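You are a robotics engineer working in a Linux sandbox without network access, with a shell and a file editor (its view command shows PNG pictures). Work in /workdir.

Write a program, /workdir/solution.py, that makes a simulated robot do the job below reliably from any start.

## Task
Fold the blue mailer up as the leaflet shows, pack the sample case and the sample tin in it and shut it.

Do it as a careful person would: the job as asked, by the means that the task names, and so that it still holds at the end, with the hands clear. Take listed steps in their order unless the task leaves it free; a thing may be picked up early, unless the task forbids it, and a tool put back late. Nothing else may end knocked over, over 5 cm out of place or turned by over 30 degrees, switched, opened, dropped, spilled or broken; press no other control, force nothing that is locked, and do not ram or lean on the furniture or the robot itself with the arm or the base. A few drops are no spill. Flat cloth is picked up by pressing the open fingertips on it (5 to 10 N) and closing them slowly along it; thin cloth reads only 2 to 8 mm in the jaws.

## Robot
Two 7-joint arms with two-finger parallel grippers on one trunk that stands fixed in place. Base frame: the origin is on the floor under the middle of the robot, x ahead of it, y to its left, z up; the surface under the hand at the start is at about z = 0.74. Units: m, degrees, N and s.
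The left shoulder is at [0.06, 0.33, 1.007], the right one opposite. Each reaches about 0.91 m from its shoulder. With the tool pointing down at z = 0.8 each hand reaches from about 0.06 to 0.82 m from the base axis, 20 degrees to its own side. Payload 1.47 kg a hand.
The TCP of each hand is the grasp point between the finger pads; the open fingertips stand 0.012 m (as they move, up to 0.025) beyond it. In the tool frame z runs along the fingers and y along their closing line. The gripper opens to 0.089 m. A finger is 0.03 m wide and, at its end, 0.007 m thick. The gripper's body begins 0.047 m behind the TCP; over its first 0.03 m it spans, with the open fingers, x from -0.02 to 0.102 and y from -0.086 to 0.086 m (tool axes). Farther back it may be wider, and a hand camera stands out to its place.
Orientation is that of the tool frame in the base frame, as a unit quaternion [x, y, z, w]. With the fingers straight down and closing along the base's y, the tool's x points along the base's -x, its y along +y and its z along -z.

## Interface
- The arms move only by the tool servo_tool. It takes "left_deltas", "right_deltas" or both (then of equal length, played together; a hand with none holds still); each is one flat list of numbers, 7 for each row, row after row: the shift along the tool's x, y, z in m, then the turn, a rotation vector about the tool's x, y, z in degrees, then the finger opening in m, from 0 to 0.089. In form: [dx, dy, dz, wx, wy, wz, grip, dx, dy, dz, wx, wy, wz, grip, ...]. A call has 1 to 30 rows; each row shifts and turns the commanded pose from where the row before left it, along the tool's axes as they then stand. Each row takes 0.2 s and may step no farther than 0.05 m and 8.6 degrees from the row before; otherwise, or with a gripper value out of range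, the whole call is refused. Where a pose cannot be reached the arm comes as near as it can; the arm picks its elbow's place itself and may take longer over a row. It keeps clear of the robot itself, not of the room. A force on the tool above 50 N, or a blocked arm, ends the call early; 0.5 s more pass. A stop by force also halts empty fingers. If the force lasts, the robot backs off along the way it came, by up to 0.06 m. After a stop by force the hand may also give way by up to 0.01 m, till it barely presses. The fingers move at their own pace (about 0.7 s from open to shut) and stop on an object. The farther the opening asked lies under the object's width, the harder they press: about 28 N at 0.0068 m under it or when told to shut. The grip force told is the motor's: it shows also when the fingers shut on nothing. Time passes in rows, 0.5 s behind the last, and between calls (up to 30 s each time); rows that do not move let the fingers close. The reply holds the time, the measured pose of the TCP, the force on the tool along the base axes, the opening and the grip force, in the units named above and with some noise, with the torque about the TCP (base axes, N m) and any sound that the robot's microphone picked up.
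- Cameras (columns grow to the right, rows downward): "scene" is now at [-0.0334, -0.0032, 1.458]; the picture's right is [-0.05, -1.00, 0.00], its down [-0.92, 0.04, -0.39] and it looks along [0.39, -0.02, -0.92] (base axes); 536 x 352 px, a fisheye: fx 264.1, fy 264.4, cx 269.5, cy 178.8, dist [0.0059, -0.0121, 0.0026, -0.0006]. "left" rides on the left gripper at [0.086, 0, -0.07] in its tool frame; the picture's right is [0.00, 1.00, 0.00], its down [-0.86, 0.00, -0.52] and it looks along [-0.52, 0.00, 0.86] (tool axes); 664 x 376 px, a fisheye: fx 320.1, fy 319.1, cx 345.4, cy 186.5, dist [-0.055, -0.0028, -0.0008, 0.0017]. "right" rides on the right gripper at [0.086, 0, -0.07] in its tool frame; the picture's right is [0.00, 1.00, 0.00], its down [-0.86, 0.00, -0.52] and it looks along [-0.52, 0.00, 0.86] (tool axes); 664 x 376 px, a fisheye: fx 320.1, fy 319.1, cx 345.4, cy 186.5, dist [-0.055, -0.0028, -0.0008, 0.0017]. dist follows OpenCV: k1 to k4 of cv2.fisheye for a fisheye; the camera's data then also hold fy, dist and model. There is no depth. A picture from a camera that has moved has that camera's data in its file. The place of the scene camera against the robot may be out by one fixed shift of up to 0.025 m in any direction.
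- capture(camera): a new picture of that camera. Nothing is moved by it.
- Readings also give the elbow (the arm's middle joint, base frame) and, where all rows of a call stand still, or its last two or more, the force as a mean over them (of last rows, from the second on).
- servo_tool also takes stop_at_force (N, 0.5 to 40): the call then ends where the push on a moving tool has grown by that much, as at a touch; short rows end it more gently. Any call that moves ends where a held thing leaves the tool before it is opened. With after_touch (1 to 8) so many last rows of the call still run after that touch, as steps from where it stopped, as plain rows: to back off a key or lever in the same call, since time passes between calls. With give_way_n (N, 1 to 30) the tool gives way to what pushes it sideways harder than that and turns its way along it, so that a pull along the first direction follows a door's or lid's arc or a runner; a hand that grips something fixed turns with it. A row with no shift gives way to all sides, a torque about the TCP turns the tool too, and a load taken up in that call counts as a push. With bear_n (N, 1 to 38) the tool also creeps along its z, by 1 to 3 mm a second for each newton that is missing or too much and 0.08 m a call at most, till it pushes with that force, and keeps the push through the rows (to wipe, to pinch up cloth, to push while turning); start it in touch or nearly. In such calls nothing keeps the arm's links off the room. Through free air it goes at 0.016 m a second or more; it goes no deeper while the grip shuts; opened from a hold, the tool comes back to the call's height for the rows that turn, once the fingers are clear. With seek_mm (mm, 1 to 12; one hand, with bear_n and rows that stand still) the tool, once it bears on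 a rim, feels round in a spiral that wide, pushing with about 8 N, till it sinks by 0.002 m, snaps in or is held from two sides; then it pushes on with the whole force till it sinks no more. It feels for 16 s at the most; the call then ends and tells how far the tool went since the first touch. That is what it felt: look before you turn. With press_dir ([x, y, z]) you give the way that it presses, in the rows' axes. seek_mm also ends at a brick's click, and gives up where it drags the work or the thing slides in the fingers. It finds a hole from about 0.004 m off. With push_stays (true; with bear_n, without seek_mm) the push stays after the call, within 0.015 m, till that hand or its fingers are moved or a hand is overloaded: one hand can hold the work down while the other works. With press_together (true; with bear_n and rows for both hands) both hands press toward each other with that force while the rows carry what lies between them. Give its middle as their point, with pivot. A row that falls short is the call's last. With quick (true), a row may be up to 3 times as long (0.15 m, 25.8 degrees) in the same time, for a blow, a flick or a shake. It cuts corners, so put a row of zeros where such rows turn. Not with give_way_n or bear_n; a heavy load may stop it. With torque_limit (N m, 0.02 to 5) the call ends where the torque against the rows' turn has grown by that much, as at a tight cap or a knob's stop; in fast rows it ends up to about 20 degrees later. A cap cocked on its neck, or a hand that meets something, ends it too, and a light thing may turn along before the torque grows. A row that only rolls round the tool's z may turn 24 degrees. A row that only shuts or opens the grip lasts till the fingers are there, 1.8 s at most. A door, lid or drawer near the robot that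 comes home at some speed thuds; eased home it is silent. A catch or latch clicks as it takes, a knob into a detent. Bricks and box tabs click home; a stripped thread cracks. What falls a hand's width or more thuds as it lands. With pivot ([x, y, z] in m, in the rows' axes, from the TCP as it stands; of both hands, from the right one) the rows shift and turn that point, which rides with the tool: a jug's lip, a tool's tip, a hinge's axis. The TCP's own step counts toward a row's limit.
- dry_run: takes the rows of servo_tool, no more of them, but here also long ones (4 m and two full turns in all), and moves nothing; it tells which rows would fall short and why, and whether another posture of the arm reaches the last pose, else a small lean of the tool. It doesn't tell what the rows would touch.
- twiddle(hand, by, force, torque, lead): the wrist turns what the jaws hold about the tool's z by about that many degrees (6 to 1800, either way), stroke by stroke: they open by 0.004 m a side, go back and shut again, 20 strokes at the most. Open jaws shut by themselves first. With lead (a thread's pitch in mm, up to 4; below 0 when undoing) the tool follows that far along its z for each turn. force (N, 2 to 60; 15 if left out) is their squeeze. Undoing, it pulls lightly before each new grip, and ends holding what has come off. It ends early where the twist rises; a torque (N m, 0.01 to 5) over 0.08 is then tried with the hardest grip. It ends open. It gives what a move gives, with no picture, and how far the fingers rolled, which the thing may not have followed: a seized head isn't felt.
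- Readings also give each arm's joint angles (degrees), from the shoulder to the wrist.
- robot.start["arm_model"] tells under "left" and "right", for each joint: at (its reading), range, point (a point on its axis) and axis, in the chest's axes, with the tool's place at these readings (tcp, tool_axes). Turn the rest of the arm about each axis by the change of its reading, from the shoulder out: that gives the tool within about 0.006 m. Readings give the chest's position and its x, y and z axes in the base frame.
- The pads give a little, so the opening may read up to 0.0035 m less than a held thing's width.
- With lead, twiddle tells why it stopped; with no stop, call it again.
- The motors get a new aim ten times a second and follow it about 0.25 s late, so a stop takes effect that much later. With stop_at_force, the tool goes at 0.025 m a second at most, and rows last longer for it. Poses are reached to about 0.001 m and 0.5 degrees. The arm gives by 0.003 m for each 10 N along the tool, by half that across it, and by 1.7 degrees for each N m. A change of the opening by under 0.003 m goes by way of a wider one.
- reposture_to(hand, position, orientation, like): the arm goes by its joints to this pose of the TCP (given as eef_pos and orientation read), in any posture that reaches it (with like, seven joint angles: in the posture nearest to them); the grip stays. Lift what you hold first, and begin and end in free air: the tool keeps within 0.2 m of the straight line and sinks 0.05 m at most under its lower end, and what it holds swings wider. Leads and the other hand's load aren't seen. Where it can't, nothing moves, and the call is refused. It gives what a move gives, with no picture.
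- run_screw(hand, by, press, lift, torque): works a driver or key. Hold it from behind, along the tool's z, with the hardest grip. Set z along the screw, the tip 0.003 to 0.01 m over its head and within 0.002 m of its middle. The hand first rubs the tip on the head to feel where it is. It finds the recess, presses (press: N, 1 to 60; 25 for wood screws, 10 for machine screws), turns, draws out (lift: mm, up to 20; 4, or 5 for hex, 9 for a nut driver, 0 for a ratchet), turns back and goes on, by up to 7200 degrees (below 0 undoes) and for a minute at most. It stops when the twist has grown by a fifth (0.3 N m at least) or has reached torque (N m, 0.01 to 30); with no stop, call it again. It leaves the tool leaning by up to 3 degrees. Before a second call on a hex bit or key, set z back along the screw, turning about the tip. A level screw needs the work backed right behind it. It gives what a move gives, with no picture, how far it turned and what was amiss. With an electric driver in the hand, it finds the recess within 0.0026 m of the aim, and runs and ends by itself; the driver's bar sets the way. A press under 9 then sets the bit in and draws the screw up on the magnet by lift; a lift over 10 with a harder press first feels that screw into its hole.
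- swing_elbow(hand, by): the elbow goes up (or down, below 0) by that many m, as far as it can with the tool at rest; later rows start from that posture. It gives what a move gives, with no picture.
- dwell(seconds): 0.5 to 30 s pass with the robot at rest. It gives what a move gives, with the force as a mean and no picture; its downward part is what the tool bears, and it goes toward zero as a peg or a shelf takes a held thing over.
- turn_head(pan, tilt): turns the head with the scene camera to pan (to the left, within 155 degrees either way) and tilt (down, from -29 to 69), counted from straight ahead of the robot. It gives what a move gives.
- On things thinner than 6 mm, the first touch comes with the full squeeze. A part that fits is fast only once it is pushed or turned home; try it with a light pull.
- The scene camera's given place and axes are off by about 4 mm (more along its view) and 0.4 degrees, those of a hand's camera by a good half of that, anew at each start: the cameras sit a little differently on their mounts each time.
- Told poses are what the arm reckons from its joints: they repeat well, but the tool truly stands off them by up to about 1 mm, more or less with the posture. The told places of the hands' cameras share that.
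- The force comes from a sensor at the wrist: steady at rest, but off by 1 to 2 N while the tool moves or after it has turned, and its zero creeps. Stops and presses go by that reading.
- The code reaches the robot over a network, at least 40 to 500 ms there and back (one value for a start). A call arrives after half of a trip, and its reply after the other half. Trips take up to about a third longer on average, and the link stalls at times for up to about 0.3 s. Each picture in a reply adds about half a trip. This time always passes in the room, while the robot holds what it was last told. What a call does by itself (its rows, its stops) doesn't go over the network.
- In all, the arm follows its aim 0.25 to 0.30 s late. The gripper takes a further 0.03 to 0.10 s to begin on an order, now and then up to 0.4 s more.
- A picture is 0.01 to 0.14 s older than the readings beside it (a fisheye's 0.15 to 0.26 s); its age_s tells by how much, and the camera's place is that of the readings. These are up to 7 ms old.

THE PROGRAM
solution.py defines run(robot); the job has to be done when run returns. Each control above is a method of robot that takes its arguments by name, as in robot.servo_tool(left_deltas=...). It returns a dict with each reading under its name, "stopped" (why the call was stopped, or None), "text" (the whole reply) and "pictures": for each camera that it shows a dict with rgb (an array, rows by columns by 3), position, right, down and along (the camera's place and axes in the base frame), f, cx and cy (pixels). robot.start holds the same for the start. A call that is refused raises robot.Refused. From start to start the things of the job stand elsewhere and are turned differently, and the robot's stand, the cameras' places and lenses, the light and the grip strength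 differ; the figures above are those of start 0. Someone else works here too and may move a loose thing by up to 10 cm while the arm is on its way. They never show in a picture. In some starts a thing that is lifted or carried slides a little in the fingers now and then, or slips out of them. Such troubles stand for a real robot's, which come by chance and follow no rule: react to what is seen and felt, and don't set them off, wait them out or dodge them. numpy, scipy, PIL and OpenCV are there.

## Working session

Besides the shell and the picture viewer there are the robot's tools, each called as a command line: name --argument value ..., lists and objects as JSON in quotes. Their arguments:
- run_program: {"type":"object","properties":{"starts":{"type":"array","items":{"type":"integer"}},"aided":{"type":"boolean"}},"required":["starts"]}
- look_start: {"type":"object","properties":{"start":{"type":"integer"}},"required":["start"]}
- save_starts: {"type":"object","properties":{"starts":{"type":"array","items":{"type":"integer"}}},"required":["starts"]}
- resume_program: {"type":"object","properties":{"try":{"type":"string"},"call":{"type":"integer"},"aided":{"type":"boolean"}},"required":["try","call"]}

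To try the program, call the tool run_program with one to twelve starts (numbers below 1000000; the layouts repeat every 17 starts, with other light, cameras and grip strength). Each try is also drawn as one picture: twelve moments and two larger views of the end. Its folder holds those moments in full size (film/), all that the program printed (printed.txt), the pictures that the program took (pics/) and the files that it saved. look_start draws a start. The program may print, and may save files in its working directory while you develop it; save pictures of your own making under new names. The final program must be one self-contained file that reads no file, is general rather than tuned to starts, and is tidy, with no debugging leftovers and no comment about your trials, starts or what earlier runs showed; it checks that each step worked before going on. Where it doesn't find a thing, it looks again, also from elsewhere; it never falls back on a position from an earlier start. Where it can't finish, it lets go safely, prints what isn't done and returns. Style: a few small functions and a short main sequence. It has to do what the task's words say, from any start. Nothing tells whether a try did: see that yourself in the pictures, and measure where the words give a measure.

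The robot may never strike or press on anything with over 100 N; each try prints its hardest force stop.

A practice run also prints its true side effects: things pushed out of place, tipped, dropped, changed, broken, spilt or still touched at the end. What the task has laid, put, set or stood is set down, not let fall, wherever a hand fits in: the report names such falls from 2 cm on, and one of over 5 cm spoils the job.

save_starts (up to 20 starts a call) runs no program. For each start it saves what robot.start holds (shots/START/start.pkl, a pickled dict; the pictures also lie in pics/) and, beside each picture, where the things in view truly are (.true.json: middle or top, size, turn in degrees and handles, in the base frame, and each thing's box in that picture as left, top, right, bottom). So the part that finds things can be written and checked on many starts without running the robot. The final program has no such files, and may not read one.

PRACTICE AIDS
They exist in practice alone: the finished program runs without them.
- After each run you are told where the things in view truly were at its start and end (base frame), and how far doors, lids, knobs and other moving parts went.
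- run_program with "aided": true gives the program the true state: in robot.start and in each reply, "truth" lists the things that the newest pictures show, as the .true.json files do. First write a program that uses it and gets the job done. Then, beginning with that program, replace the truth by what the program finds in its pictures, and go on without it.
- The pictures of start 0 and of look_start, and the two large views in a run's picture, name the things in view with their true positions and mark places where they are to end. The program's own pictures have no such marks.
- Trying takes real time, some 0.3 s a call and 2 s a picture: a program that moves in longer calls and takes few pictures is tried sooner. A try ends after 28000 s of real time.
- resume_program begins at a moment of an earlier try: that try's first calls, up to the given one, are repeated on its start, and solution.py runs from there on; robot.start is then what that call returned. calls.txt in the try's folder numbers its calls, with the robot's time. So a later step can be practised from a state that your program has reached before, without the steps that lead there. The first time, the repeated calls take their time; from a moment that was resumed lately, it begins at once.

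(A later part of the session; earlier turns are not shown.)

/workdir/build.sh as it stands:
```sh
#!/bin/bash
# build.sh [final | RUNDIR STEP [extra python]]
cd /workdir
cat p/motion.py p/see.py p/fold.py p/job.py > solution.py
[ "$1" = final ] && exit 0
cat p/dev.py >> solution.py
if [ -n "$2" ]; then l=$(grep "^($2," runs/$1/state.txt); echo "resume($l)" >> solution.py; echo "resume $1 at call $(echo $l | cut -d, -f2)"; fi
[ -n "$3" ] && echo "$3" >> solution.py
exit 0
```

run_program --starts '[1000,1001,1002,1003,1004,1005,1006,1007,1008,1009,1010,1011]'

```text
start 1000: the program ran to its end; ended at 539 s after 252 calls; force stops 2, the hardest at 50 N; side effects: none; picture: runs/062_start1000/film.png
truly, at the start (base frame, m): blue mailer middle [0.675, -0.05, 0.741], turned 122.0 degrees; sample case middle [0.591, -0.43, 0.749], turned 55.0 degrees; blue mailer inside top [0.671, -0.052, 0.743], turned 122.0 degrees; sample tin middle [0.581, 0.282, 0.749], turned -95.0 degrees; blue mailer left lid wing middle [0.587, -0.229, 0.741], turned to 0.0 degrees (shut 90.0, open 0.0); blue mailer tuck flap middle [0.463, -0.182, 0.741], turned to -0.0 degrees (shut 90.0, open 0.0); blue mailer lid middle [0.531, -0.14, 0.741], turned to -0.0 degrees (shut 90.0, open 0.0); blue mailer left back ear middle [0.664, -0.191, 0.741], turned to 0.0 degrees (shut 90.0, open 0.0); blue mailer right inner wall middle [0.571, 0.115, 0.741], turned to 0.0 degrees (shut 90.0, open 0.0); blue mailer back wall middle [0.602, -0.095, 0.741], turned to -0.0 degrees (shut 90.0, open 0.0); blue mailer right wall top middle [0.59, 0.086, 0.741], turned to 0.0 degrees (shut 90.0, open 0.0); blue mailer right lid wing middle [0.475, -0.051, 0.741], turned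 to 0.0 degrees (shut 90.0, open 0.0); blue mailer right back ear middle [0.543, 0.002, 0.741], turned to 0.0 degrees (shut 90.0, open 0.0); blue mailer right outer wall middle [0.608, 0.056, 0.741], turned to -0.0 degrees (shut 90.0, open 0.0); blue mailer left outer wall middle [0.741, -0.155, 0.741], turned to -0.0 degrees (shut 90.0, open 0.0); blue mailer left wall top middle [0.76, -0.185, 0.741], turned to 0.0 degrees (shut 90.0, open 0.0)
truly, at the end (base frame, m): blue mailer middle [0.492, 0.023, 0.741], turned -76.0 degrees; sample case middle [0.593, -0.478, 0.749], turned 54.0 degrees; blue mailer inside top [0.496, 0.024, 0.743], turned -76.0 degrees; sample tin middle [0.581, 0.479, 0.749], turned -95.0 degrees; blue mailer left lid wing middle [0.586, 0.155, 0.834], turned to 15.2 degrees (shut 90.0, open 0.0); blue mailer right inner wall middle [0.541, -0.165, 0.742], turned to -0.0 degrees (shut 90.0, open 0.0); blue mailer left inner wall middle [0.444, 0.211, 0.742], turned to -0.0 degrees (shut 90.0, open 0.0); blue mailer left back ear middle [0.535, 0.152, 0.764], turned to 0.0 degrees (shut 90.0, open 0.0); blue mailer right wall top middle [0.532, -0.132, 0.742], turned to -0.0 degrees (shut 90.0, open 0.0); blue mailer right lid wing middle [0.63, -0.044, 0.84], turned to 41.8 degrees (shut 90.0, open 0.0); blue mailer left wall top middle [0.452, 0.178, 0.742], turned to -0.0 degrees (shut 90.0, open 0.0); blue mailer right front ear middle [0.439, -0.108, 0.742], turned to 0.3 degrees (shut 90.0, open 0.0); blue mailer right outer wall middle [0.524, -0.098, 0.742], turned to 0.1 degrees (shut 90.0, open 0.0); blue mailer left outer wall middle [0.461, 0.144, 0.742], turned to 0.1 degrees (shut 90.0, open 0.0); blue mailer right back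 ear middle [0.59, -0.069, 0.766], turned to 4.5 degrees (shut 90.0, open 0.0); blue mailer tuck flap middle [0.666, 0.068, 0.892], turned to 0.0 degrees (shut 90.0, open 0.0)
truly, parts that move: blue mailer left lid wing turns from 90 (shut) to 0 (open) degrees: 0 at the start, 0 to 39.9 on the way, 15.2 at the end; blue mailer tuck flap turns from 90 (shut) to 0 (open) degrees: -0 at the start, -0 to 0.1 on the way, 0 at the end; blue mailer lid turns from 90 (shut) to 0 (open) degrees: -0 at the start, -3 to 6.2 on the way, 0.9 at the end; blue mailer left back ear turns from 90 (shut) to 0 (open) degrees: 0 at the start, 0 to 0 on the way, 0 at the end; blue mailer right inner wall turns from 90 (shut) to 0 (open) degrees: 0 at the start, 0 to 0 on the way, -0 at the end; blue mailer back wall turns from 90 (shut) to 0 (open) degrees: -0 at the start, -0 to 104.2 on the way, 49.6 at the end; blue mailer right wall top turns from 90 (shut) to 0 (open) degrees: 0 at the start, 0 to 0 on the way, -0 at the end; blue mailer right lid wing turns from 90 (shut) to 0 (open) degrees: 0 at the start, 0 to 79.9 on the way, 41.8 at the end
Could not fold up the back wall: a pose is out of reach. Not done: fold up the back wall; fold up the front wall; slide the mailer back from the table's edge; fold in the right front ear; fold in the right back ear; fold in the left front ear; fold in the left back ear; raise the left side wall; raise the right side wall; lock the right side wall; lock the left side wall; fold in the left wing; fold in the right wing; fold the tuck flap; pack the case; pack the tin; lower the lid; tuck the flap in; press the lid shut.

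start 1001: the program ran to its end; ended at 1243 s after 542 calls; force stops 0; side effects: none; picture: runs/062_start1001/film.png
truly, at the start (base frame, m): blue mailer middle [0.529, -0.096, 0.741], turned -113.0 degrees; sample case middle [0.536, -0.392, 0.749], turned 131.0 degrees; blue mailer inside top [0.533, -0.098, 0.743], turned -113.0 degrees; sample tin middle [0.672, 0.278, 0.749], turned -75.0 degrees; blue mailer right inner wall middle [0.454, -0.275, 0.741], turned to 0.0 degrees (shut 90.0, open 0.0); blue mailer right wall top middle [0.467, -0.244, 0.741], turned to 0.0 degrees (shut 90.0, open 0.0); blue mailer right front ear middle [0.408, -0.168, 0.741], turned to -0.0 degrees (shut 90.0, open 0.0); blue mailer right outer wall middle [0.481, -0.211, 0.741], turned to -0.0 degrees (shut 90.0, open 0.0); blue mailer right back ear middle [0.562, -0.234, 0.741], turned to 0.0 degrees (shut 90.0, open 0.0); blue mailer front wall middle [0.451, -0.063, 0.741], turned to 0.0 degrees (shut 90.0, open 0.0); blue mailer back wall middle [0.608, -0.13, 0.741], turned to -0.0 degrees (shut 90.0, open 0.0); blue mailer right lid wing middle [0.644, -0.259, 0.741], turned to 0.0 degrees (shut 90.0, open 0.0)
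truly, at the end (base frame, m): blue mailer right wall top middle [0.519, -0.098, 0.804], turned to 92.8 degrees (shut 90.0, open 0.0); blue mailer left wall top middle [0.516, 0.083, 0.804], turned to 92.7 degrees (shut 90.0, open 0.0); blue mailer right outer wall middle [0.519, -0.101, 0.773], turned to 89.6 degrees (shut 90.0, open 0.0); blue mailer left outer wall middle [0.516, 0.086, 0.773], turned to 89.6 degrees (shut 90.0, open 0.0); blue mailer right inner wall middle [0.519, -0.094, 0.773], turned to 86.5 degrees (shut 90.0, open 0.0); blue mailer left inner wall middle [0.516, 0.079, 0.773], turned to 86.7 degrees (shut 90.0, open 0.0); blue mailer right lid wing middle [0.52, -0.086, 0.779], turned to 98.8 degrees (shut 90.0, open 0.0); blue mailer left lid wing middle [0.517, 0.072, 0.779], turned to 97.4 degrees (shut 90.0, open 0.0); blue mailer lid middle [0.518, -0.007, 0.802], turned to 91.3 degrees (shut 90.0, open 0.0); blue mailer back wall middle [0.571, -0.006, 0.773], turned to 91.2 degrees (shut 90.0, open 0.0); blue mailer front wall middle [0.463, -0.008, 0.773], turned to 89.1 degrees (shut 90.0, open 0.0)
truly, parts that move: blue mailer right inner wall turns from 90 (shut) to 0 (open) degrees: 0 at the start, 0 to 108.7 on the way, 86.5 at the end; blue mailer right wall top turns from 90 (shut) to 0 (open) degrees: 0 at the start, -0.4 to 98.5 on the way, 92.8 at the end; blue mailer right front ear turns from 90 (shut) to 0 (open) degrees: -0 at the start, -55 to 157.7 on the way, 89.5 at the end; blue mailer right outer wall turns from 90 (shut) to 0 (open) degrees: -0 at the start, -0.1 to 90.4 on the way, 89.6 at the end; blue mailer right back ear turns from 90 (shut) to 0 (open) degrees: 0 at the start, -63.4 to 156.4 on the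 way, 89.5 at the end; blue mailer front wall turns from 90 (shut) to 0 (open) degrees: 0 at the start, 0 to 153.9 on the way, 89.1 at the end; blue mailer back wall turns from 90 (shut) to 0 (open) degrees: -0 at the start, -0 to 156.5 on the way, 91.2 at the end; blue mailer right lid wing turns from 90 (shut) to 0 (open) degrees: 0 at the start, 0 to 168.9 on the way, 98.8 at the end
The mailer is folded, packed and shut.

start 1002: the program ran to its end; ended at 1142 s after 560 calls; force stops 0; side effects: none; picture: runs/062_start1002/film.png
truly, at the start (base frame, m): blue mailer middle [0.47, -0.192, 0.741], turned -116.0 degrees; sample case middle [0.57, -0.462, 0.749], turned -163.0 degrees; blue mailer inside top [0.474, -0.193, 0.743], turned -116.0 degrees; sample tin middle [0.566, 0.215, 0.749], turned 52.0 degrees; blue mailer right inner wall middle [0.384, -0.365, 0.741], turned to 0.0 degrees (shut 90.0, open 0.0); blue mailer right wall top middle [0.399, -0.335, 0.741], turned to 0.0 degrees (shut 90.0, open 0.0); blue mailer right outer wall middle [0.415, -0.304, 0.741], turned to -0.0 degrees (shut 90.0, open 0.0); blue mailer left front ear middle [0.445, -0.052, 0.741], turned to -0.0 degrees (shut 90.0, open 0.0); blue mailer left inner wall middle [0.557, -0.018, 0.741], turned to 0.0 degrees (shut 90.0, open 0.0); blue mailer right back ear middle [0.495, -0.331, 0.741], turned to 0.0 degrees (shut 90.0, open 0.0); blue mailer left wall top middle [0.541, -0.048, 0.741], turned to 0.0 degrees (shut 90.0, open 0.0); blue mailer right front ear middle [0.344, -0.256, 0.741], turned to -0.0 degrees (shut 90.0, open 0.0); blue mailer left outer wall middle [0.526, -0.08, 0.741], turned to -0.0 degrees (shut 90.0, open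 0.0); blue mailer right lid wing middle [0.575, -0.361, 0.741], turned to 0.0 degrees (shut 90.0, open 0.0); blue mailer back wall middle [0.547, -0.23, 0.741], turned to -0.0 degrees (shut 90.0, open 0.0); blue mailer front wall middle [0.394, -0.154, 0.741], turned to 0.0 degrees (shut 90.0, open 0.0)
truly, at the end (base frame, m): blue mailer right wall top middle [0.525, -0.098, 0.804], turned to 92.8 degrees (shut 90.0, open 0.0); blue mailer left wall top middle [0.522, 0.083, 0.804], turned to 92.6 degrees (shut 90.0, open 0.0); blue mailer right outer wall middle [0.525, -0.101, 0.773], turned to 89.6 degrees (shut 90.0, open 0.0); blue mailer left outer wall middle [0.522, 0.086, 0.773], turned to 89.6 degrees (shut 90.0, open 0.0); blue mailer right inner wall middle [0.525, -0.094, 0.773], turned to 86.6 degrees (shut 90.0, open 0.0); blue mailer right lid wing middle [0.526, -0.086, 0.779], turned to 97.5 degrees (shut 90.0, open 0.0); blue mailer left lid wing middle [0.523, 0.073, 0.779], turned to 94.8 degrees (shut 90.0, open 0.0); blue mailer left inner wall middle [0.522, 0.079, 0.773], turned to 86.7 degrees (shut 90.0, open 0.0); blue mailer lid middle [0.524, -0.007, 0.802], turned to 91.3 degrees (shut 90.0, open 0.0); blue mailer back wall middle [0.577, -0.007, 0.773], turned to 91.2 degrees (shut 90.0, open 0.0); blue mailer front wall middle [0.469, -0.008, 0.773], turned to 89.1 degrees (shut 90.0, open 0.0); leaflet middle [0.862, -0.244, 0.873], turned -98.0 degrees
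truly, parts that move: blue mailer right inner wall turns from 90 (shut) to 0 (open) degrees: 0 at the start, 0 to 108.5 on the way, 86.6 at the end; blue mailer right wall top turns from 90 (shut) to 0 (open) degrees: 0 at the start, -0.5 to 98.1 on the way, 92.8 at the end; blue mailer right outer wall turns from 90 (shut) to 0 (open) degrees: -0 at the start, -0.1 to 90.4 on the way, 89.6 at the end; blue mailer left front ear turns from 90 (shut) to 0 (open) degrees: -0 at the start, -53.3 to 156.3 on the way, 89.5 at the end; blue mailer left inner wall turns from 90 (shut) to 0 (open) degrees: 0 at the start, 0 to 110 on the way, 86.7 at the end; blue mailer right back ear turns from 90 (shut) to 0 (open) degrees: 0 at the start, -68.2 to 157.4 on the way, 89.5 at the end; blue mailer left wall top turns from 90 (shut) to 0 (open) degrees: 0 at the start, -0.8 to 98 on the way, 92.6 at the end; blue mailer right front ear turns from 90 (shut) to 0 (open) degrees: -0 at the start, -53.3 to 156 on the way, 89.5 at the end
The mailer is folded, packed and shut.

start 1003: the program ran to its end; ended at 1202 s after 548 calls; force stops 1, the hardest at 50 N; side effects: none; picture: runs/062_start1003/film.png
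truly, at the start (base frame, m): blue mailer middle [0.565, -0.143, 0.741], turned -103.0 degrees; sample case middle [0.688, -0.37, 0.749], turned -36.0 degrees; blue mailer inside top [0.569, -0.144, 0.743], turned -103.0 degrees; sample tin middle [0.654, 0.193, 0.749], turned 126.0 degrees
truly, at the end (base frame, m): blue mailer right wall top middle [0.523, -0.098, 0.804], turned to 92.6 degrees (shut 90.0, open 0.0); blue mailer left wall top middle [0.515, 0.083, 0.804], turned to 92.5 degrees (shut 90.0, open 0.0); blue mailer right outer wall middle [0.524, -0.101, 0.773], turned to 89.6 degrees (shut 90.0, open 0.0); blue mailer left outer wall middle [0.515, 0.086, 0.773], turned to 89.6 degrees (shut 90.0, open 0.0); blue mailer right inner wall middle [0.523, -0.094, 0.773], turned to 86.8 degrees (shut 90.0, open 0.0); blue mailer right lid wing middle [0.524, -0.087, 0.779], turned to 95.8 degrees (shut 90.0, open 0.0); blue mailer left lid wing middle [0.517, 0.072, 0.779], turned to 95.8 degrees (shut 90.0, open 0.0); blue mailer left inner wall middle [0.515, 0.079, 0.773], turned to 86.8 degrees (shut 90.0, open 0.0); blue mailer lid middle [0.519, -0.007, 0.802], turned to 91.3 degrees (shut 90.0, open 0.0); blue mailer back wall middle [0.572, -0.005, 0.773], turned to 91.2 degrees (shut 90.0, open 0.0); blue mailer front wall middle [0.465, -0.01, 0.773], turned to 89.1 degrees (shut 90.0, open 0.0)
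truly, parts that move: blue mailer right inner wall turns from 90 (shut) to 0 (open) degrees: 0 at the start, -0.1 to 109.5 on the way, 86.8 at the end; blue mailer right wall top turns from 90 (shut) to 0 (open) degrees: 0 at the start, -0.1 to 98.3 on the way, 92.6 at the end; blue mailer right outer wall turns from 90 (shut) to 0 (open) degrees: -0 at the start, -0 to 90.4 on the way, 89.6 at the end; blue mailer right front ear turns from 90 (shut) to 0 (open) degrees: -0 at the start, -55.1 to 155.4 on the way, 89.5 at the end; blue mailer right back ear turns from 90 (shut) to 0 (open) degrees: 0 at the start, -52.4 to 153.6 on the way, 89.5 at the end; blue mailer front wall turns from 90 (shut) to 0 (open) degrees: 0 at the start, 0 to 153.9 on the way, 89.1 at the end; blue mailer right lid wing turns from 90 (shut) to 0 (open) degrees: 0 at the start, 0 to 164.4 on the way, 95.8 at the end; blue mailer back wall turns from 90 (shut) to 0 (open) degrees: -0 at the start, -0 to 154.5 on the way, 91.2 at the end
The mailer is folded, packed and shut.

start 1004: the program ran to its end; ended at 1091 s after 549 calls; force stops 0; side effects: none; picture: runs/062_start1004/film.png
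truly, at the start (base frame, m): blue mailer middle [0.528, -0.083, 0.741], turned -67.0 degrees; sample case middle [0.554, -0.393, 0.749], turned -35.0 degrees; blue mailer inside top [0.532, -0.082, 0.743], turned -67.0 degrees; sample tin middle [0.689, 0.225, 0.749], turned -91.0 degrees; blue mailer right front ear middle [0.496, -0.221, 0.741], turned to -0.0 degrees (shut 90.0, open 0.0); blue mailer front wall middle [0.45, -0.117, 0.741], turned to 0.0 degrees (shut 90.0, open 0.0); blue mailer right outer wall middle [0.578, -0.198, 0.741], turned to -0.0 degrees (shut 90.0, open 0.0); blue mailer right wall top middle [0.591, -0.23, 0.741], turned to 0.0 degrees (shut 90.0, open 0.0); blue mailer right inner wall middle [0.605, -0.262, 0.741], turned to 0.0 degrees (shut 90.0, open 0.0); blue mailer left front ear middle [0.406, -0.012, 0.741], turned to -0.0 degrees (shut 90.0, open 0.0); blue mailer right back ear middle [0.65, -0.155, 0.741], turned to 0.0 degrees (shut 90.0, open 0.0); blue mailer left outer wall middle [0.479, 0.031, 0.741], turned to -0.0 degrees (shut 90.0, open 0.0); blue mailer back wall middle [0.607, -0.05, 0.741], turned to -0.0 degrees (shut 90.0, open 0.0); blue mailer left wall top middle [0.465, 0.064, 0.741], turned to 0.0 degrees (shut 90.0, open 0.0); blue mailer left back ear middle [0.561, 0.054, 0.741], turned to 0.0 degrees (shut 90.0, open 0.0); blue mailer left inner wall middle [0.452, 0.095, 0.741], turned to 0.0 degrees (shut 90.0, open 0.0)
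truly, at the end (base frame, m): blue mailer left wall top middle [0.518, 0.079, 0.804], turned to 92.7 degrees (shut 90.0, open 0.0); blue mailer right wall top middle [0.522, -0.102, 0.804], turned to 93.1 degrees (shut 90.0, open 0.0); blue mailer left outer wall middle [0.518, 0.082, 0.773], turned to 89.6 degrees (shut 90.0, open 0.0); blue mailer right outer wall middle [0.522, -0.105, 0.773], turned to 89.6 degrees (shut 90.0, open 0.0); blue mailer left lid wing middle [0.519, 0.068, 0.779], turned to 95.8 degrees (shut 90.0, open 0.0); blue mailer left inner wall middle [0.518, 0.075, 0.773], turned to 86.7 degrees (shut 90.0, open 0.0); blue mailer right lid wing middle [0.523, -0.091, 0.779], turned to 95.4 degrees (shut 90.0, open 0.0); blue mailer right inner wall middle [0.522, -0.098, 0.773], turned to 86.2 degrees (shut 90.0, open 0.0); blue mailer lid middle [0.52, -0.012, 0.802], turned to 91.3 degrees (shut 90.0, open 0.0); blue mailer back wall middle [0.573, -0.01, 0.773], turned to 91.2 degrees (shut 90.0, open 0.0); blue mailer front wall middle [0.465, -0.013, 0.773], turned to 89.1 degrees (shut 90.0, open 0.0)
truly, parts that move: blue mailer right front ear turns from 90 (shut) to 0 (open) degrees: -0 at the start, -62 to 157 on the way, 89.5 at the end; blue mailer front wall turns from 90 (shut) to 0 (open) degrees: 0 at the start, 0 to 156 on the way, 89.1 at the end; blue mailer right outer wall turns from 90 (shut) to 0 (open) degrees: -0 at the start, -0.1 to 90.4 on the way, 89.6 at the end; blue mailer right wall top turns from 90 (shut) to 0 (open) degrees: 0 at the start, -0.6 to 98.3 on the way, 93.1 at the end; blue mailer right inner wall turns from 90 (shut) to 0 (open) degrees: 0 at the start, 0 to 109.1 on the way, 86.2 at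 the end; blue mailer left front ear turns from 90 (shut) to 0 (open) degrees: -0 at the start, -62 to 159.2 on the way, 89.5 at the end; blue mailer right back ear turns from 90 (shut) to 0 (open) degrees: 0 at the start, -66.3 to 158.3 on the way, 89.5 at the end; blue mailer left outer wall turns from 90 (shut) to 0 (open) degrees: -0 at the start, -0.1 to 90.4 on the way, 89.6 at the end
The mailer is folded, packed and shut.

start 1005: the program ran to its end; ended at 1162 s after 553 calls; force stops 0; side effects: none; picture: runs/062_start1005/film.png
truly, at the start (base frame, m): blue mailer middle [0.574, 0.002, 0.741], turned -138.0 degrees; sample case middle [0.724, -0.35, 0.749], turned 158.0 degrees; blue mailer inside top [0.577, -0.001, 0.743], turned -138.0 degrees; sample tin middle [0.619, 0.27, 0.749], turned -131.0 degrees; blue mailer left front ear middle [0.602, 0.14, 0.741], turned to -0.0 degrees (shut 90.0, open 0.0); blue mailer front wall middle [0.517, 0.065, 0.741], turned to 0.0 degrees (shut 90.0, open 0.0); blue mailer right front ear middle [0.433, -0.012, 0.741], turned to -0.0 degrees (shut 90.0, open 0.0); blue mailer left outer wall middle [0.667, 0.085, 0.741], turned to -0.0 degrees (shut 90.0, open 0.0); blue mailer left wall top middle [0.693, 0.109, 0.741], turned to 0.0 degrees (shut 90.0, open 0.0); blue mailer left inner wall middle [0.718, 0.132, 0.741], turned to 0.0 degrees (shut 90.0, open 0.0)
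truly, at the end (base frame, m): blue mailer right wall top middle [0.525, -0.095, 0.804], turned to 92.4 degrees (shut 90.0, open 0.0); blue mailer left wall top middle [0.514, 0.085, 0.804], turned to 92.9 degrees (shut 90.0, open 0.0); blue mailer right outer wall middle [0.525, -0.098, 0.773], turned to 89.6 degrees (shut 90.0, open 0.0); blue mailer left outer wall middle [0.514, 0.089, 0.773], turned to 89.6 degrees (shut 90.0, open 0.0); blue mailer right inner wall middle [0.525, -0.091, 0.773], turned to 87.0 degrees (shut 90.0, open 0.0); blue mailer right lid wing middle [0.525, -0.082, 0.779], turned to 100.9 degrees (shut 90.0, open 0.0); blue mailer left inner wall middle [0.514, 0.081, 0.773], turned to 86.4 degrees (shut 90.0, open 0.0); blue mailer left lid wing middle [0.516, 0.074, 0.779], turned to 98.5 degrees (shut 90.0, open 0.0); blue mailer lid middle [0.52, -0.005, 0.802], turned to 91.3 degrees (shut 90.0, open 0.0); blue mailer back wall middle [0.573, -0.002, 0.773], turned to 91.2 degrees (shut 90.0, open 0.0); blue mailer front wall middle [0.465, -0.008, 0.773], turned to 89.1 degrees (shut 90.0, open 0.0)
truly, parts that move: blue mailer left front ear turns from 90 (shut) to 0 (open) degrees: -0 at the start, -60.6 to 158.4 on the way, 89.5 at the end; blue mailer front wall turns from 90 (shut) to 0 (open) degrees: 0 at the start, 0 to 155.6 on the way, 89.1 at the end; blue mailer right front ear turns from 90 (shut) to 0 (open) degrees: -0 at the start, -60.6 to 155.8 on the way, 89.5 at the end; blue mailer left outer wall turns from 90 (shut) to 0 (open) degrees: -0 at the start, -0.1 to 90.4 on the way, 89.6 at the end; blue mailer left wall top turns from 90 (shut) to 0 (open) degrees: 0 at the start, -0.4 to 99 on the way, 92.9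 at the end; blue mailer left inner wall turns from 90 (shut) to 0 (open) degrees: 0 at the start, 0 to 107.3 on the way, 86.4 at the end; blue mailer right lid wing turns from 90 (shut) to 0 (open) degrees: 0 at the start, 0 to 172 on the way, 100.9 at the end; blue mailer right inner wall turns from 90 (shut) to 0 (open) degrees: 0 at the start, 0 to 107.8 on the way, 87 at the end
The mailer is folded, packed and shut.

start 1006: the program ran to its end; ended at 1202 s after 594 calls; force stops 0; side effects: none; picture: runs/062_start1006/film.png
truly, at the start (base frame, m): blue mailer middle [0.69, 0.029, 0.741], turned 61.0 degrees; sample case middle [0.678, -0.218, 0.749], turned 99.0 degrees; blue mailer inside top [0.686, 0.031, 0.743], turned 61.0 degrees; sample tin middle [0.74, 0.364, 0.749], turned 138.0 degrees; plywood slab middle [0.659, -0.868, 0.758], turned -1.0 degrees; plastic moulding middle [0.689, -0.873, 0.779], turned -115.0 degrees; old slat middle [0.696, -0.871, 0.77], turned -109.0 degrees; plasterboard slab middle [0.655, -0.881, 0.746], turned -13.0 degrees
truly, at the end (base frame, m): blue mailer right wall top middle [0.519, -0.098, 0.804], turned to 93.1 degrees (shut 90.0, open 0.0); blue mailer left wall top middle [0.508, 0.083, 0.804], turned to 92.9 degrees (shut 90.0, open 0.0); blue mailer right outer wall middle [0.519, -0.101, 0.773], turned to 89.6 degrees (shut 90.0, open 0.0); blue mailer right inner wall middle [0.519, -0.094, 0.773], turned to 86.3 degrees (shut 90.0, open 0.0); blue mailer right lid wing middle [0.52, -0.086, 0.779], turned to 97.7 degrees (shut 90.0, open 0.0); blue mailer left outer wall middle [0.508, 0.086, 0.773], turned to 89.6 degrees (shut 90.0, open 0.0); blue mailer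 left lid wing middle [0.51, 0.072, 0.779], turned to 95.7 degrees (shut 90.0, open 0.0); blue mailer left inner wall middle [0.509, 0.079, 0.773], turned to 86.5 degrees (shut 90.0, open 0.0); blue mailer lid middle [0.514, -0.007, 0.802], turned to 91.3 degrees (shut 90.0, open 0.0); blue mailer front wall middle [0.459, -0.011, 0.773], turned to 89.1 degrees (shut 90.0, open 0.0); blue mailer back wall middle [0.567, -0.004, 0.773], turned to 91.2 degrees (shut 90.0, open 0.0)
truly, parts that move: blue mailer right lid wing turns from 90 (shut) to 0 (open) degrees: 0 at the start, 0 to 167 on the way, 97.7 at the end; blue mailer tuck flap turns from 90 (shut) to 0 (open) degrees: -0 at the start, -0 to 111.8 on the way, 89.3 at the end; blue mailer left inner wall turns from 90 (shut) to 0 (open) degrees: 0 at the start, 0 to 109 on the way, 86.5 at the end; blue mailer lid turns from 90 (shut) to 0 (open) degrees: -0 at the start, -64.6 to 91.4 on the way, 91.3 at the end; blue mailer right back ear turns from 90 (shut) to 0 (open) degrees: 0 at the start, -67.9 to 158.4 on the way, 89.5 at the end; blue mailer left wall top turns from 90 (shut) to 0 (open) degrees: 0 at the start, -0.5 to 98.6 on the way, 92.9 at the end; blue mailer left outer wall turns from 90 (shut) to 0 (open) degrees: -0 at the start, -0.1 to 90.4 on the way, 89.6 at the end; blue mailer left back ear turns from 90 (shut) to 0 (open) degrees: 0 at the start, -67.9 to 158.7 on the way, 90 at the end
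The mailer is folded, packed and shut.

start 1007: the program ran to its end; ended at 1246 s after 573 calls; force stops 0; side effects: none; picture: runs/062_start1007/film.png
truly, at the start (base frame, m): blue mailer middle [0.583, 0.009, 0.741], turned 175.0 degrees; sample case middle [0.527, -0.403, 0.749], turned -60.0 degrees; blue mailer inside top [0.582, 0.005, 0.743], turned 175.0 degrees; sample tin middle [0.579, 0.232, 0.749], turned 151.0 degrees; blue mailer right lid wing middle [0.463, -0.151, 0.741], turned to 0.0 degrees (shut 90.0, open 0.0); blue mailer right back ear middle [0.462, -0.065, 0.741], turned to 0.0 degrees (shut 90.0, open 0.0); blue mailer lid middle [0.567, -0.16, 0.741], turned to -0.0 degrees (shut 90.0, open 0.0); blue mailer tuck flap middle [0.56, -0.24, 0.741], turned to -0.0 degrees (shut 90.0, open 0.0); blue mailer back wall middle [0.575, -0.076, 0.741], turned to -0.0 degrees (shut 90.0, open 0.0); blue mailer right outer wall middle [0.458, 0.02, 0.741], turned to -0.0 degrees (shut 90.0, open 0.0); blue mailer right wall top middle [0.423, 0.023, 0.741], turned to 0.0 degrees (shut 90.0, open 0.0); blue mailer right inner wall middle [0.389, 0.026, 0.741], turned to 0.0 degrees (shut 90.0, open 0.0); blue mailer left lid wing middle [0.672, -0.169, 0.741], turned to 0.0 degrees (shut 90.0, open 0.0); blue mailer left back ear middle [0.688, -0.085, 0.741], turned to 0.0 degrees (shut 90.0, open 0.0); blue mailer right front ear middle [0.477, 0.103, 0.741], turned to -0.0 degrees (shut 90.0, open 0.0)
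truly, at the end (base frame, m): blue mailer left wall top middle [0.516, 0.082, 0.804], turned to 93.0 degrees (shut 90.0, open 0.0); blue mailer right wall top middle [0.516, -0.098, 0.804], turned to 92.6 degrees (shut 90.0, open 0.0); blue mailer left outer wall middle [0.516, 0.086, 0.773], turned to 89.6 degrees (shut 90.0, open 0.0); blue mailer right outer wall middle [0.516, -0.101, 0.773], turned to 89.6 degrees (shut 90.0, open 0.0); blue mailer left lid wing middle [0.517, 0.073, 0.779], turned to 94.0 degrees (shut 90.0, open 0.0); blue mailer left inner wall middle [0.516, 0.079, 0.773], turned to 86.4 degrees (shut 90.0, open 0.0); blue mailer right inner wall middle [0.516, -0.094, 0.773], turned to 86.7 degrees (shut 90.0, open 0.0); blue mailer right lid wing middle [0.517, -0.086, 0.779], turned to 99.5 degrees (shut 90.0, open 0.0); blue mailer lid middle [0.516, -0.008, 0.802], turned to 91.3 degrees (shut 90.0, open 0.0); blue mailer back wall middle [0.569, -0.008, 0.773], turned to 91.2 degrees (shut 90.0, open 0.0); blue mailer front wall middle [0.462, -0.008, 0.773], turned to 89.1 degrees (shut 90.0, open 0.0); leaflet middle [0.937, -0.2, 0.873], turned -106.0 degrees
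truly, parts that move: blue mailer right lid wing turns from 90 (shut) to 0 (open) degrees: 0 at the start, 0 to 167 on the way, 99.5 at the end; blue mailer right back ear turns from 90 (shut) to 0 (open) degrees: 0 at the start, -68.1 to 156.5 on the way, 89.5 at the end; blue mailer lid turns from 90 (shut) to 0 (open) degrees: -0 at the start, -66.2 to 91.3 on the way, 91.3 at the end; blue mailer tuck flap turns from 90 (shut) to 0 (open) degrees: -0 at the start, -0 to 112.9 on the way, 88.3 at the end; blue mailer back wall turns from 90 (shut) to 0 (open) degrees: -0 at the start, -0 to 157.9 on the way, 91.2 at the end; blue mailer right outer wall turns from 90 (shut) to 0 (open) degrees: -0 at the start, -0.1 to 90.4 on the way, 89.6 at the end; blue mailer right wall top turns from 90 (shut) to 0 (open) degrees: 0 at the start, -0.5 to 98.3 on the way, 92.6 at the end; blue mailer right inner wall turns from 90 (shut) to 0 (open) degrees: 0 at the start, 0 to 109.6 on the way, 86.7 at the end
The mailer is folded, packed and shut.

start 1008: the program ran to its end; ended at 1211 s after 554 calls; force stops 0; side effects: none; picture: runs/062_start1008/film.png
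truly, at the start (base frame, m): blue mailer middle [0.574, -0.057, 0.741], turned -73.0 degrees; sample case middle [0.767, -0.424, 0.749], turned -123.0 degrees; blue mailer inside top [0.578, -0.056, 0.743], turned -73.0 degrees; sample tin middle [0.767, 0.364, 0.749], turned -154.0 degrees; blue mailer right front ear middle [0.526, -0.19, 0.741], turned to -0.0 degrees (shut 90.0, open 0.0); blue mailer right inner wall middle [0.63, -0.243, 0.741], turned to 0.0 degrees (shut 90.0, open 0.0); blue mailer right wall top middle [0.62, -0.21, 0.741], turned to 0.0 degrees (shut 90.0, open 0.0); blue mailer right outer wall middle [0.61, -0.177, 0.741], turned to -0.0 degrees (shut 90.0, open 0.0); blue mailer right back ear middle [0.688, -0.142, 0.741], turned to 0.0 degrees (shut 90.0, open 0.0); blue mailer front wall middle [0.493, -0.081, 0.741], turned to -0.0 degrees (shut 90.0, open 0.0); blue mailer back wall middle [0.656, -0.032, 0.741], turned to -0.0 degrees (shut 90.0, open 0.0); blue mailer right lid wing middle [0.767, -0.109, 0.741], turned to 0.0 degrees (shut 90.0, open 0.0); blue mailer left front ear middle [0.461, 0.028, 0.741], turned to -0.0 degrees (shut 90.0, open 0.0); blue mailer lid middle [0.737, -0.008, 0.741], turned to -0.0 degrees (shut 90.0, open 0.0); blue mailer left outer wall middle [0.539, 0.063, 0.741], turned to -0.0 degrees (shut 90.0, open 0.0); blue mailer left back ear middle [0.622, 0.076, 0.741], turned to 0.0 degrees (shut 90.0, open 0.0)
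truly, at the end (base frame, m): blue mailer right wall top middle [0.548, -0.098, 0.804], turned to 92.8 degrees (shut 90.0, open 0.0); blue mailer left wall top middle [0.542, 0.082, 0.804], turned to 92.6 degrees (shut 90.0, open 0.0); blue mailer right outer wall middle [0.548, -0.101, 0.773], turned to 89.6 degrees (shut 90.0, open 0.0); blue mailer left outer wall middle [0.542, 0.086, 0.773], turned to 89.6 degrees (shut 90.0, open 0.0); blue mailer left lid wing middle [0.543, 0.074, 0.779], turned to 89.3 degrees (shut 90.0, open 0.0); blue mailer right inner wall middle [0.548, -0.094, 0.773], turned to 86.6 degrees (shut 90.0, open 0.0); blue mailer left inner wall middle [0.542, 0.078, 0.773], turned to 86.7 degrees (shut 90.0, open 0.0); blue mailer right lid wing middle [0.549, -0.086, 0.779], turned to 99.3 degrees (shut 90.0, open 0.0); blue mailer lid middle [0.545, -0.008, 0.802], turned to 91.3 degrees (shut 90.0, open 0.0); blue mailer back wall middle [0.598, -0.006, 0.773], turned to 91.2 degrees (shut 90.0, open 0.0); blue mailer front wall middle [0.49, -0.01, 0.773], turned to 89.1 degrees (shut 90.0, open 0.0)
truly, parts that move: blue mailer right front ear turns from 90 (shut) to 0 (open) degrees: -0 at the start, -68 to 155.7 on the way, 89.5 at the end; blue mailer right inner wall turns from 90 (shut) to 0 (open) degrees: 0 at the start, 0 to 109 on the way, 86.6 at the end; blue mailer right wall top turns from 90 (shut) to 0 (open) degrees: 0 at the start, -0.4 to 98.2 on the way, 92.8 at the end; blue mailer right outer wall turns from 90 (shut) to 0 (open) degrees: -0 at the start, -0.1 to 90.4 on the way, 89.6 at the end; blue mailer right back ear turns from 90 (shut) to 0 (open) degrees: 0 at the start, -68.4 to 156 on the way,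 89.5 at the end; blue mailer front wall turns from 90 (shut) to 0 (open) degrees: -0 at the start, -0 to 157.9 on the way, 89.1 at the end; blue mailer back wall turns from 90 (shut) to 0 (open) degrees: -0 at the start, -0 to 158 on the way, 91.2 at the end; blue mailer right lid wing turns from 90 (shut) to 0 (open) degrees: 0 at the start, 0 to 169 on the way, 99.3 at the end
The mailer is folded, packed and shut.

start 1009: the program ran to its end; ended at 1102 s after 540 calls; force stops 0; side effects: none; picture: runs/062_start1009/film.png
truly, at the start (base frame, m): blue mailer middle [0.512, 0.005, 0.741], turned -112.0 degrees; sample case middle [0.571, -0.285, 0.749], turned 11.0 degrees; blue mailer inside top [0.515, 0.003, 0.743], turned -112.0 degrees; sample tin middle [0.604, 0.335, 0.749], turned 149.0 degrees; blue mailer left inner wall middle [0.583, 0.185, 0.741], turned to 0.0 degrees (shut 90.0, open 0.0); blue mailer right wall top middle [0.453, -0.144, 0.741], turned to 0.0 degrees (shut 90.0, open 0.0); blue mailer right outer wall middle [0.466, -0.112, 0.741], turned to -0.0 degrees (shut 90.0, open 0.0); blue mailer left wall top middle [0.57, 0.153, 0.741], turned to 0.0 degrees (shut 90.0, open 0.0); blue mailer right inner wall middle [0.44, -0.176, 0.741], turned to 0.0 degrees (shut 90.0, open 0.0); blue mailer right front ear middle [0.392, -0.07, 0.741], turned to -0.0 degrees (shut 90.0, open 0.0); blue mailer left outer wall middle [0.557, 0.121, 0.741], turned to -0.0 degrees (shut 90.0, open 0.0); blue mailer left front ear middle [0.475, 0.141, 0.741], turned to -0.0 degrees (shut 90.0, open 0.0); blue mailer right back ear middle [0.548, -0.132, 0.741], turned to 0.0 degrees (shut 90.0, open 0.0); blue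 mailer left back ear middle [0.632, 0.08, 0.741], turned to 0.0 degrees (shut 90.0, open 0.0); blue mailer front wall middle [0.432, 0.036, 0.741], turned to 0.0 degrees (shut 90.0, open 0.0); blue mailer back wall middle [0.591, -0.027, 0.741], turned to -0.0 degrees (shut 90.0, open 0.0)
truly, at the end (base frame, m): blue mailer right wall top middle [0.52, -0.096, 0.804], turned to 92.2 degrees (shut 90.0, open 0.0); blue mailer left wall top middle [0.515, 0.084, 0.804], turned to 92.5 degrees (shut 90.0, open 0.0); blue mailer right outer wall middle [0.52, -0.099, 0.773], turned to 89.6 degrees (shut 90.0, open 0.0); blue mailer left outer wall middle [0.515, 0.088, 0.773], turned to 89.6 degrees (shut 90.0, open 0.0); blue mailer right inner wall middle [0.52, -0.092, 0.773], turned to 87.1 degrees (shut 90.0, open 0.0); blue mailer right lid wing middle [0.521, -0.085, 0.779], turned to 97.2 degrees (shut 90.0, open 0.0); blue mailer left inner wall middle [0.515, 0.08, 0.773], turned to 86.8 degrees (shut 90.0, open 0.0); blue mailer left lid wing middle [0.516, 0.074, 0.779], turned to 96.3 degrees (shut 90.0, open 0.0); blue mailer lid middle [0.518, -0.006, 0.802], turned to 91.3 degrees (shut 90.0, open 0.0); blue mailer back wall middle [0.571, -0.004, 0.773], turned to 91.2 degrees (shut 90.0, open 0.0); blue mailer front wall middle [0.463, -0.007, 0.773], turned to 89.1 degrees (shut 90.0, open 0.0)
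truly, parts that move: blue mailer left inner wall turns from 90 (shut) to 0 (open) degrees: 0 at the start, 0 to 108.8 on the way, 86.8 at the end; blue mailer right wall top turns from 90 (shut) to 0 (open) degrees: 0 at the start, -0.5 to 98.2 on the way, 92.2 at the end; blue mailer right outer wall turns from 90 (shut) to 0 (open) degrees: -0 at the start, -0.1 to 90.4 on the way, 89.6 at the end; blue mailer left wall top turns from 90 (shut) to 0 (open) degrees: 0 at the start, -0.5 to 98.5 on the way, 92.5 at the end; blue mailer right inner wall turns from 90 (shut) to 0 (open) degrees: 0 at the start, 0 to 109.6 on the way, 87.1 at the end; blue mailer right front ear turns from 90 (shut) to 0 (open) degrees: -0 at the start, -59.5 to 158.3 on the way, 89.5 at the end; blue mailer left outer wall turns from 90 (shut) to 0 (open) degrees: -0 at the start, -0.1 to 90.4 on the way, 89.6 at the end; blue mailer left front ear turns from 90 (shut) to 0 (open) degrees: -0 at the start, -59.5 to 157 on the way, 89.7 at the end
The mailer is folded, packed and shut.

start 1010: the program ran to its end; ended at 1186 s after 578 calls; force stops 0; side effects: none; picture: runs/062_start1010/film.png
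truly, at the start (base frame, m): blue mailer middle [0.621, -0.09, 0.741], turned 164.0 degrees; sample case middle [0.721, -0.379, 0.749], turned 103.0 degrees; blue mailer inside top [0.62, -0.094, 0.743], turned 164.0 degrees; sample tin middle [0.681, 0.186, 0.749], turned 105.0 degrees; blue mailer right front ear middle [0.535, 0.022, 0.741], turned to -0.0 degrees (shut 90.0, open 0.0); blue mailer right inner wall middle [0.434, -0.037, 0.741], turned to 0.0 degrees (shut 90.0, open 0.0); blue mailer right wall top middle [0.467, -0.046, 0.741], turned to 0.0 degrees (shut 90.0, open 0.0); blue mailer right outer wall middle [0.501, -0.056, 0.741], turned to -0.0 degrees (shut 90.0, open 0.0); blue mailer right lid wing middle [0.473, -0.224, 0.741], turned to 0.0 degrees (shut 90.0, open 0.0); blue mailer tuck flap middle [0.552, -0.33, 0.741], turned to -0.0 degrees (shut 90.0, open 0.0); blue mailer lid middle [0.574, -0.253, 0.741], turned to -0.0 degrees (shut 90.0, open 0.0); blue mailer front wall middle [0.644, -0.008, 0.741], turned to 0.0 degrees (shut 90.0, open 0.0); blue mailer right back ear middle [0.488, -0.14, 0.741], turned to 0.0 degrees (shut 90.0, open 0.0); blue mailer back wall middle [0.597, -0.172, 0.741], turned to -0.0 degrees (shut 90.0, open 0.0); blue mailer left lid wing middle [0.675, -0.282, 0.741], turned to 0.0 degrees (shut 90.0, open 0.0); blue mailer left front ear middle [0.753, -0.041, 0.741], turned to -0.0 degrees (shut 90.0, open 0.0)
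truly, at the end (base frame, m): blue mailer right wall top middle [0.522, -0.098, 0.804], turned to 92.6 degrees (shut 90.0, open 0.0); blue mailer left wall top middle [0.518, 0.082, 0.804], turned to 93.4 degrees (shut 90.0, open 0.0); blue mailer right outer wall middle [0.522, -0.102, 0.773], turned to 89.6 degrees (shut 90.0, open 0.0); blue mailer left outer wall middle [0.517, 0.085, 0.773], turned to 89.6 degrees (shut 90.0, open 0.0); blue mailer right inner wall middle [0.522, -0.094, 0.773], turned to 86.7 degrees (shut 90.0, open 0.0); blue mailer right lid wing middle [0.523, -0.087, 0.779], turned to 97.9 degrees (shut 90.0, open 0.0); blue mailer left lid wing middle [0.519, 0.074, 0.779], turned to 89.1 degrees (shut 90.0, open 0.0); blue mailer left inner wall middle [0.518, 0.078, 0.773], turned to 85.9 degrees (shut 90.0, open 0.0); blue mailer lid middle [0.52, -0.008, 0.802], turned to 91.3 degrees (shut 90.0, open 0.0); blue mailer back wall middle [0.573, -0.007, 0.773], turned to 91.2 degrees (shut 90.0, open 0.0); blue mailer front wall middle [0.465, -0.009, 0.773], turned to 89.1 degrees (shut 90.0, open 0.0)
truly, parts that move: blue mailer right front ear turns from 90 (shut) to 0 (open) degrees: -0 at the start, -63 to 155.4 on the way, 89.5 at the end; blue mailer right inner wall turns from 90 (shut) to 0 (open) degrees: 0 at the start, 0 to 109.6 on the way, 86.7 at the end; blue mailer right wall top turns from 90 (shut) to 0 (open) degrees: 0 at the start, -0.8 to 98.2 on the way, 92.6 at the end; blue mailer right outer wall turns from 90 (shut) to 0 (open) degrees: -0 at the start, -0.1 to 90.4 on the way, 89.6 at the end; blue mailer right lid wing turns from 90 (shut) to 0 (open) degrees: 0 at the start, 0 to 166.5 on the way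, 97.9 at the end; blue mailer tuck flap turns from 90 (shut) to 0 (open) degrees: -0 at the start, -0 to 115.5 on the way, 88.3 at the end; blue mailer lid turns from 90 (shut) to 0 (open) degrees: -0 at the start, -65.9 to 91.4 on the way, 91.3 at the end; blue mailer front wall turns from 90 (shut) to 0 (open) degrees: 0 at the start, 0 to 156.3 on the way, 89.1 at the end
The mailer is folded, packed and shut.

start 1011: the program ran to its end; ended at 1130 s after 544 calls; force stops 0; side effects: none; picture: runs/062_start1011/film.png
truly, at the start (base frame, m): blue mailer middle [0.517, -0.091, 0.741], turned -92.0 degrees; sample case middle [0.544, -0.394, 0.749], turned -86.0 degrees; blue mailer inside top [0.521, -0.091, 0.743], turned -92.0 degrees; sample tin middle [0.657, 0.201, 0.749], turned -97.0 degrees; blue mailer right front ear middle [0.429, -0.201, 0.741], turned to -0.0 degrees (shut 90.0, open 0.0); blue mailer right wall top middle [0.511, -0.25, 0.741], turned to 0.0 degrees (shut 90.0, open 0.0); blue mailer right inner wall middle [0.51, -0.285, 0.741], turned to 0.0 degrees (shut 90.0, open 0.0); blue mailer right outer wall middle [0.512, -0.215, 0.741], turned to -0.0 degrees (shut 90.0, open 0.0); blue mailer left inner wall middle [0.525, 0.103, 0.741], turned to 0.0 degrees (shut 90.0, open 0.0); blue mailer left wall top middle [0.524, 0.069, 0.741], turned to 0.0 degrees (shut 90.0, open 0.0); blue mailer left outer wall middle [0.522, 0.034, 0.741], turned to -0.0 degrees (shut 90.0, open 0.0); blue mailer left front ear middle [0.438, 0.026, 0.741], turned to -0.0 degrees (shut 90.0, open 0.0); blue mailer right back ear middle [0.597, -0.208, 0.741], turned to 0.0 degrees (shut 90.0, open 0.0); blue mailer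 front wall middle [0.432, -0.087, 0.741], turned to 0.0 degrees (shut 90.0, open 0.0); blue mailer left back ear middle [0.606, 0.02, 0.741], turned to 0.0 degrees (shut 90.0, open 0.0); blue mailer back wall middle [0.603, -0.094, 0.741], turned to -0.0 degrees (shut 90.0, open 0.0)
truly, at the end (base frame, m): blue mailer right wall top middle [0.521, -0.098, 0.804], turned to 92.5 degrees (shut 90.0, open 0.0); blue mailer left wall top middle [0.517, 0.083, 0.804], turned to 92.7 degrees (shut 90.0, open 0.0); blue mailer right outer wall middle [0.521, -0.101, 0.773], turned to 89.6 degrees (shut 90.0, open 0.0); blue mailer left outer wall middle [0.517, 0.086, 0.773], turned to 89.6 degrees (shut 90.0, open 0.0); blue mailer left lid wing middle [0.518, 0.075, 0.779], turned to 89.5 degrees (shut 90.0, open 0.0); blue mailer right inner wall middle [0.521, -0.094, 0.773], turned to 86.8 degrees (shut 90.0, open 0.0); blue mailer right lid wing middle [0.522, -0.086, 0.779], turned to 97.5 degrees (shut 90.0, open 0.0); blue mailer left inner wall middle [0.517, 0.079, 0.773], turned to 86.7 degrees (shut 90.0, open 0.0); blue mailer lid middle [0.519, -0.008, 0.802], turned to 91.3 degrees (shut 90.0, open 0.0); blue mailer back wall middle [0.572, -0.006, 0.773], turned to 91.2 degrees (shut 90.0, open 0.0); blue mailer front wall middle [0.465, -0.009, 0.773], turned to 89.1 degrees (shut 90.0, open 0.0)
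truly, parts that move: blue mailer right front ear turns from 90 (shut) to 0 (open) degrees: -0 at the start, -56.5 to 156.5 on the way, 89.5 at the end; blue mailer right wall top turns from 90 (shut) to 0 (open) degrees: 0 at the start, -0.5 to 98.1 on the way, 92.5 at the end; blue mailer right inner wall turns from 90 (shut) to 0 (open) degrees: 0 at the start, 0 to 110 on the way, 86.8 at the end; blue mailer right outer wall turns from 90 (shut) to 0 (open) degrees: -0 at the start, -0.1 to 90.4 on the way, 89.6 at the end; blue mailer left inner wall turns from 90 (shut) to 0 (open) degrees: 0 at the start, 0 to 109.4 on the way, 86.7 at the end; blue mailer left wall top turns from 90 (shut) to 0 (open) degrees: 0 at the start, -0.3 to 98 on the way, 92.7 at the end; blue mailer left outer wall turns from 90 (shut) to 0 (open) degrees: -0 at the start, -0.1 to 90.4 on the way, 89.6 at the end; blue mailer left front ear turns from 90 (shut) to 0 (open) degrees: -0 at the start, -56.5 to 157.2 on the way, 89.5 at the end
The mailer is folded, packed and shut.
```

```bash
cd /workdir; ls runs/062_start1000; sed -n '95,175p' runs/062_start1000/calls.txt | grep -v -E "capture|dwell" | cut -c1-170
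```

```text
calls.txt
film
film.png
pics
printed.txt
solution.py
99 192.5 s servo_tool
102 197.1 s servo_tool
103 202.9 s servo_tool
104 204.5 s servo_tool
105 209.3 s servo_tool
106 210.5 s reposture_to
111 217.7 s servo_tool
112 220.0 s servo_tool
113 223.6 s servo_tool
114 226.6 s servo_tool
115 229.4 s servo_tool
120 240.0 s servo_tool
121 241.6 s servo_tool
122 242.8 s servo_tool
123 244.2 s servo_tool
124 245.5 s servo_tool
125 246.7 s servo_tool
126 247.7 s servo_tool
127 249.2 s servo_tool
130 254.8 s servo_tool
131 257.8 s servo_tool
132 262.8 s servo_tool
134 269.2 s servo_tool
135 272.3 s servo_tool
137 276.8 s servo_tool
139 285.3 s servo_tool
140 287.1 s servo_tool
145 297.9 s servo_tool
146 298.9 s servo_tool
147 300.1 s servo_tool
148 301.4 s servo_tool
149 302.8 s servo_tool
150 304.0 s servo_tool
151 305.0 s servo_tool
152 306.0 s servo_tool
155 312.1 s servo_tool
156 315.1 s servo_tool
157 320.1 s servo_tool
159 326.8 s servo_tool
160 329.2 s servo_tool
162 331.6 s servo_tool
164 340.6 s servo_tool
165 346.6 s servo_tool
166 348.9 s reposture_to
171 359.5 s servo_tool
172 360.5 s servo_tool
173 361.7 s servo_tool
174 363.1 s servo_tool
175 364.4 s servo_tool
```

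View /workdir/runs/062_start1000/film.png

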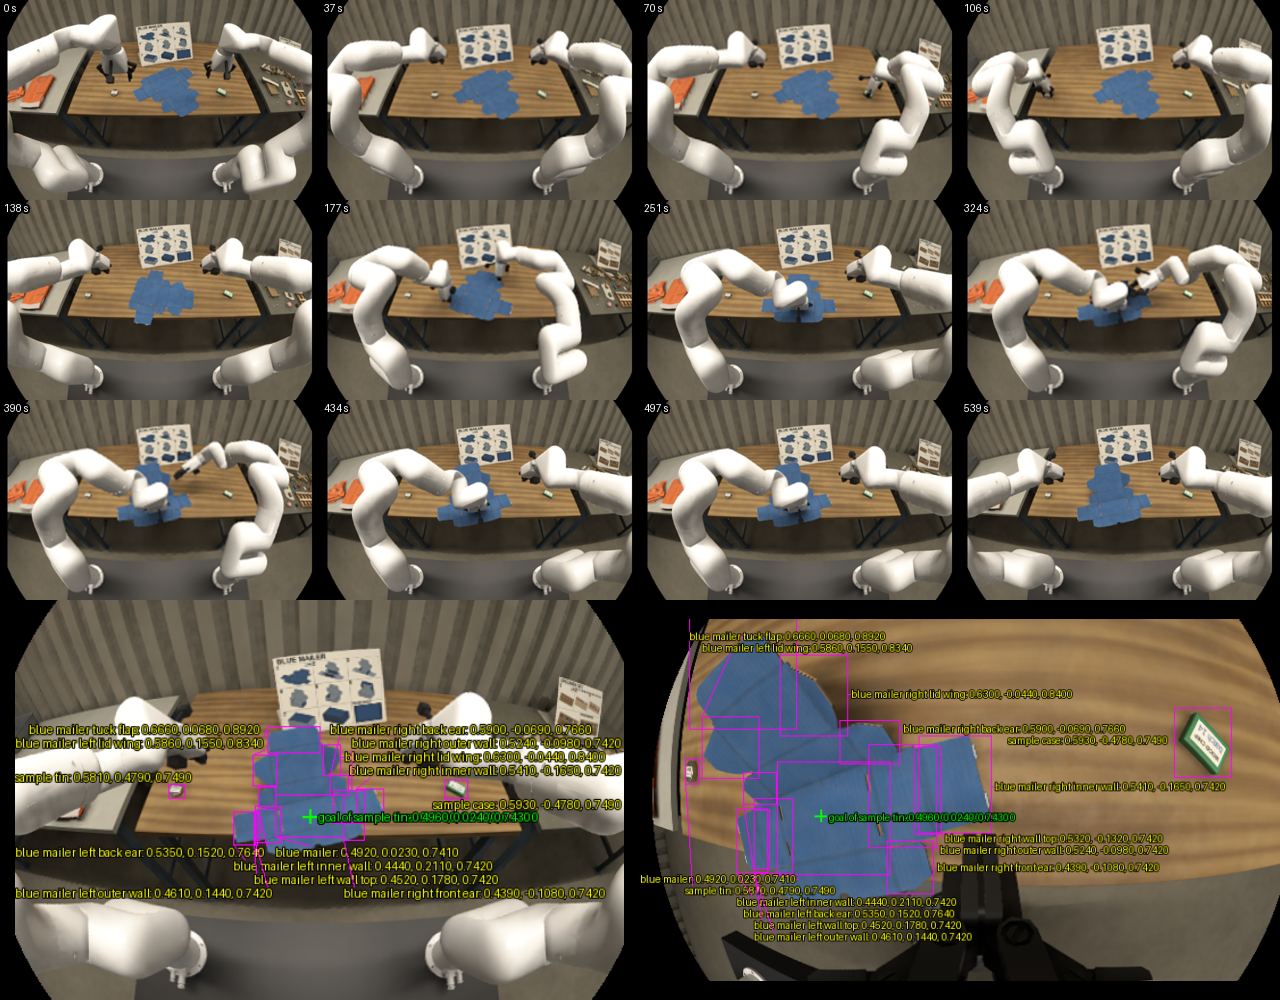

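```bash
cd /workdir && ./build.sh
```

```text
(no output)
```

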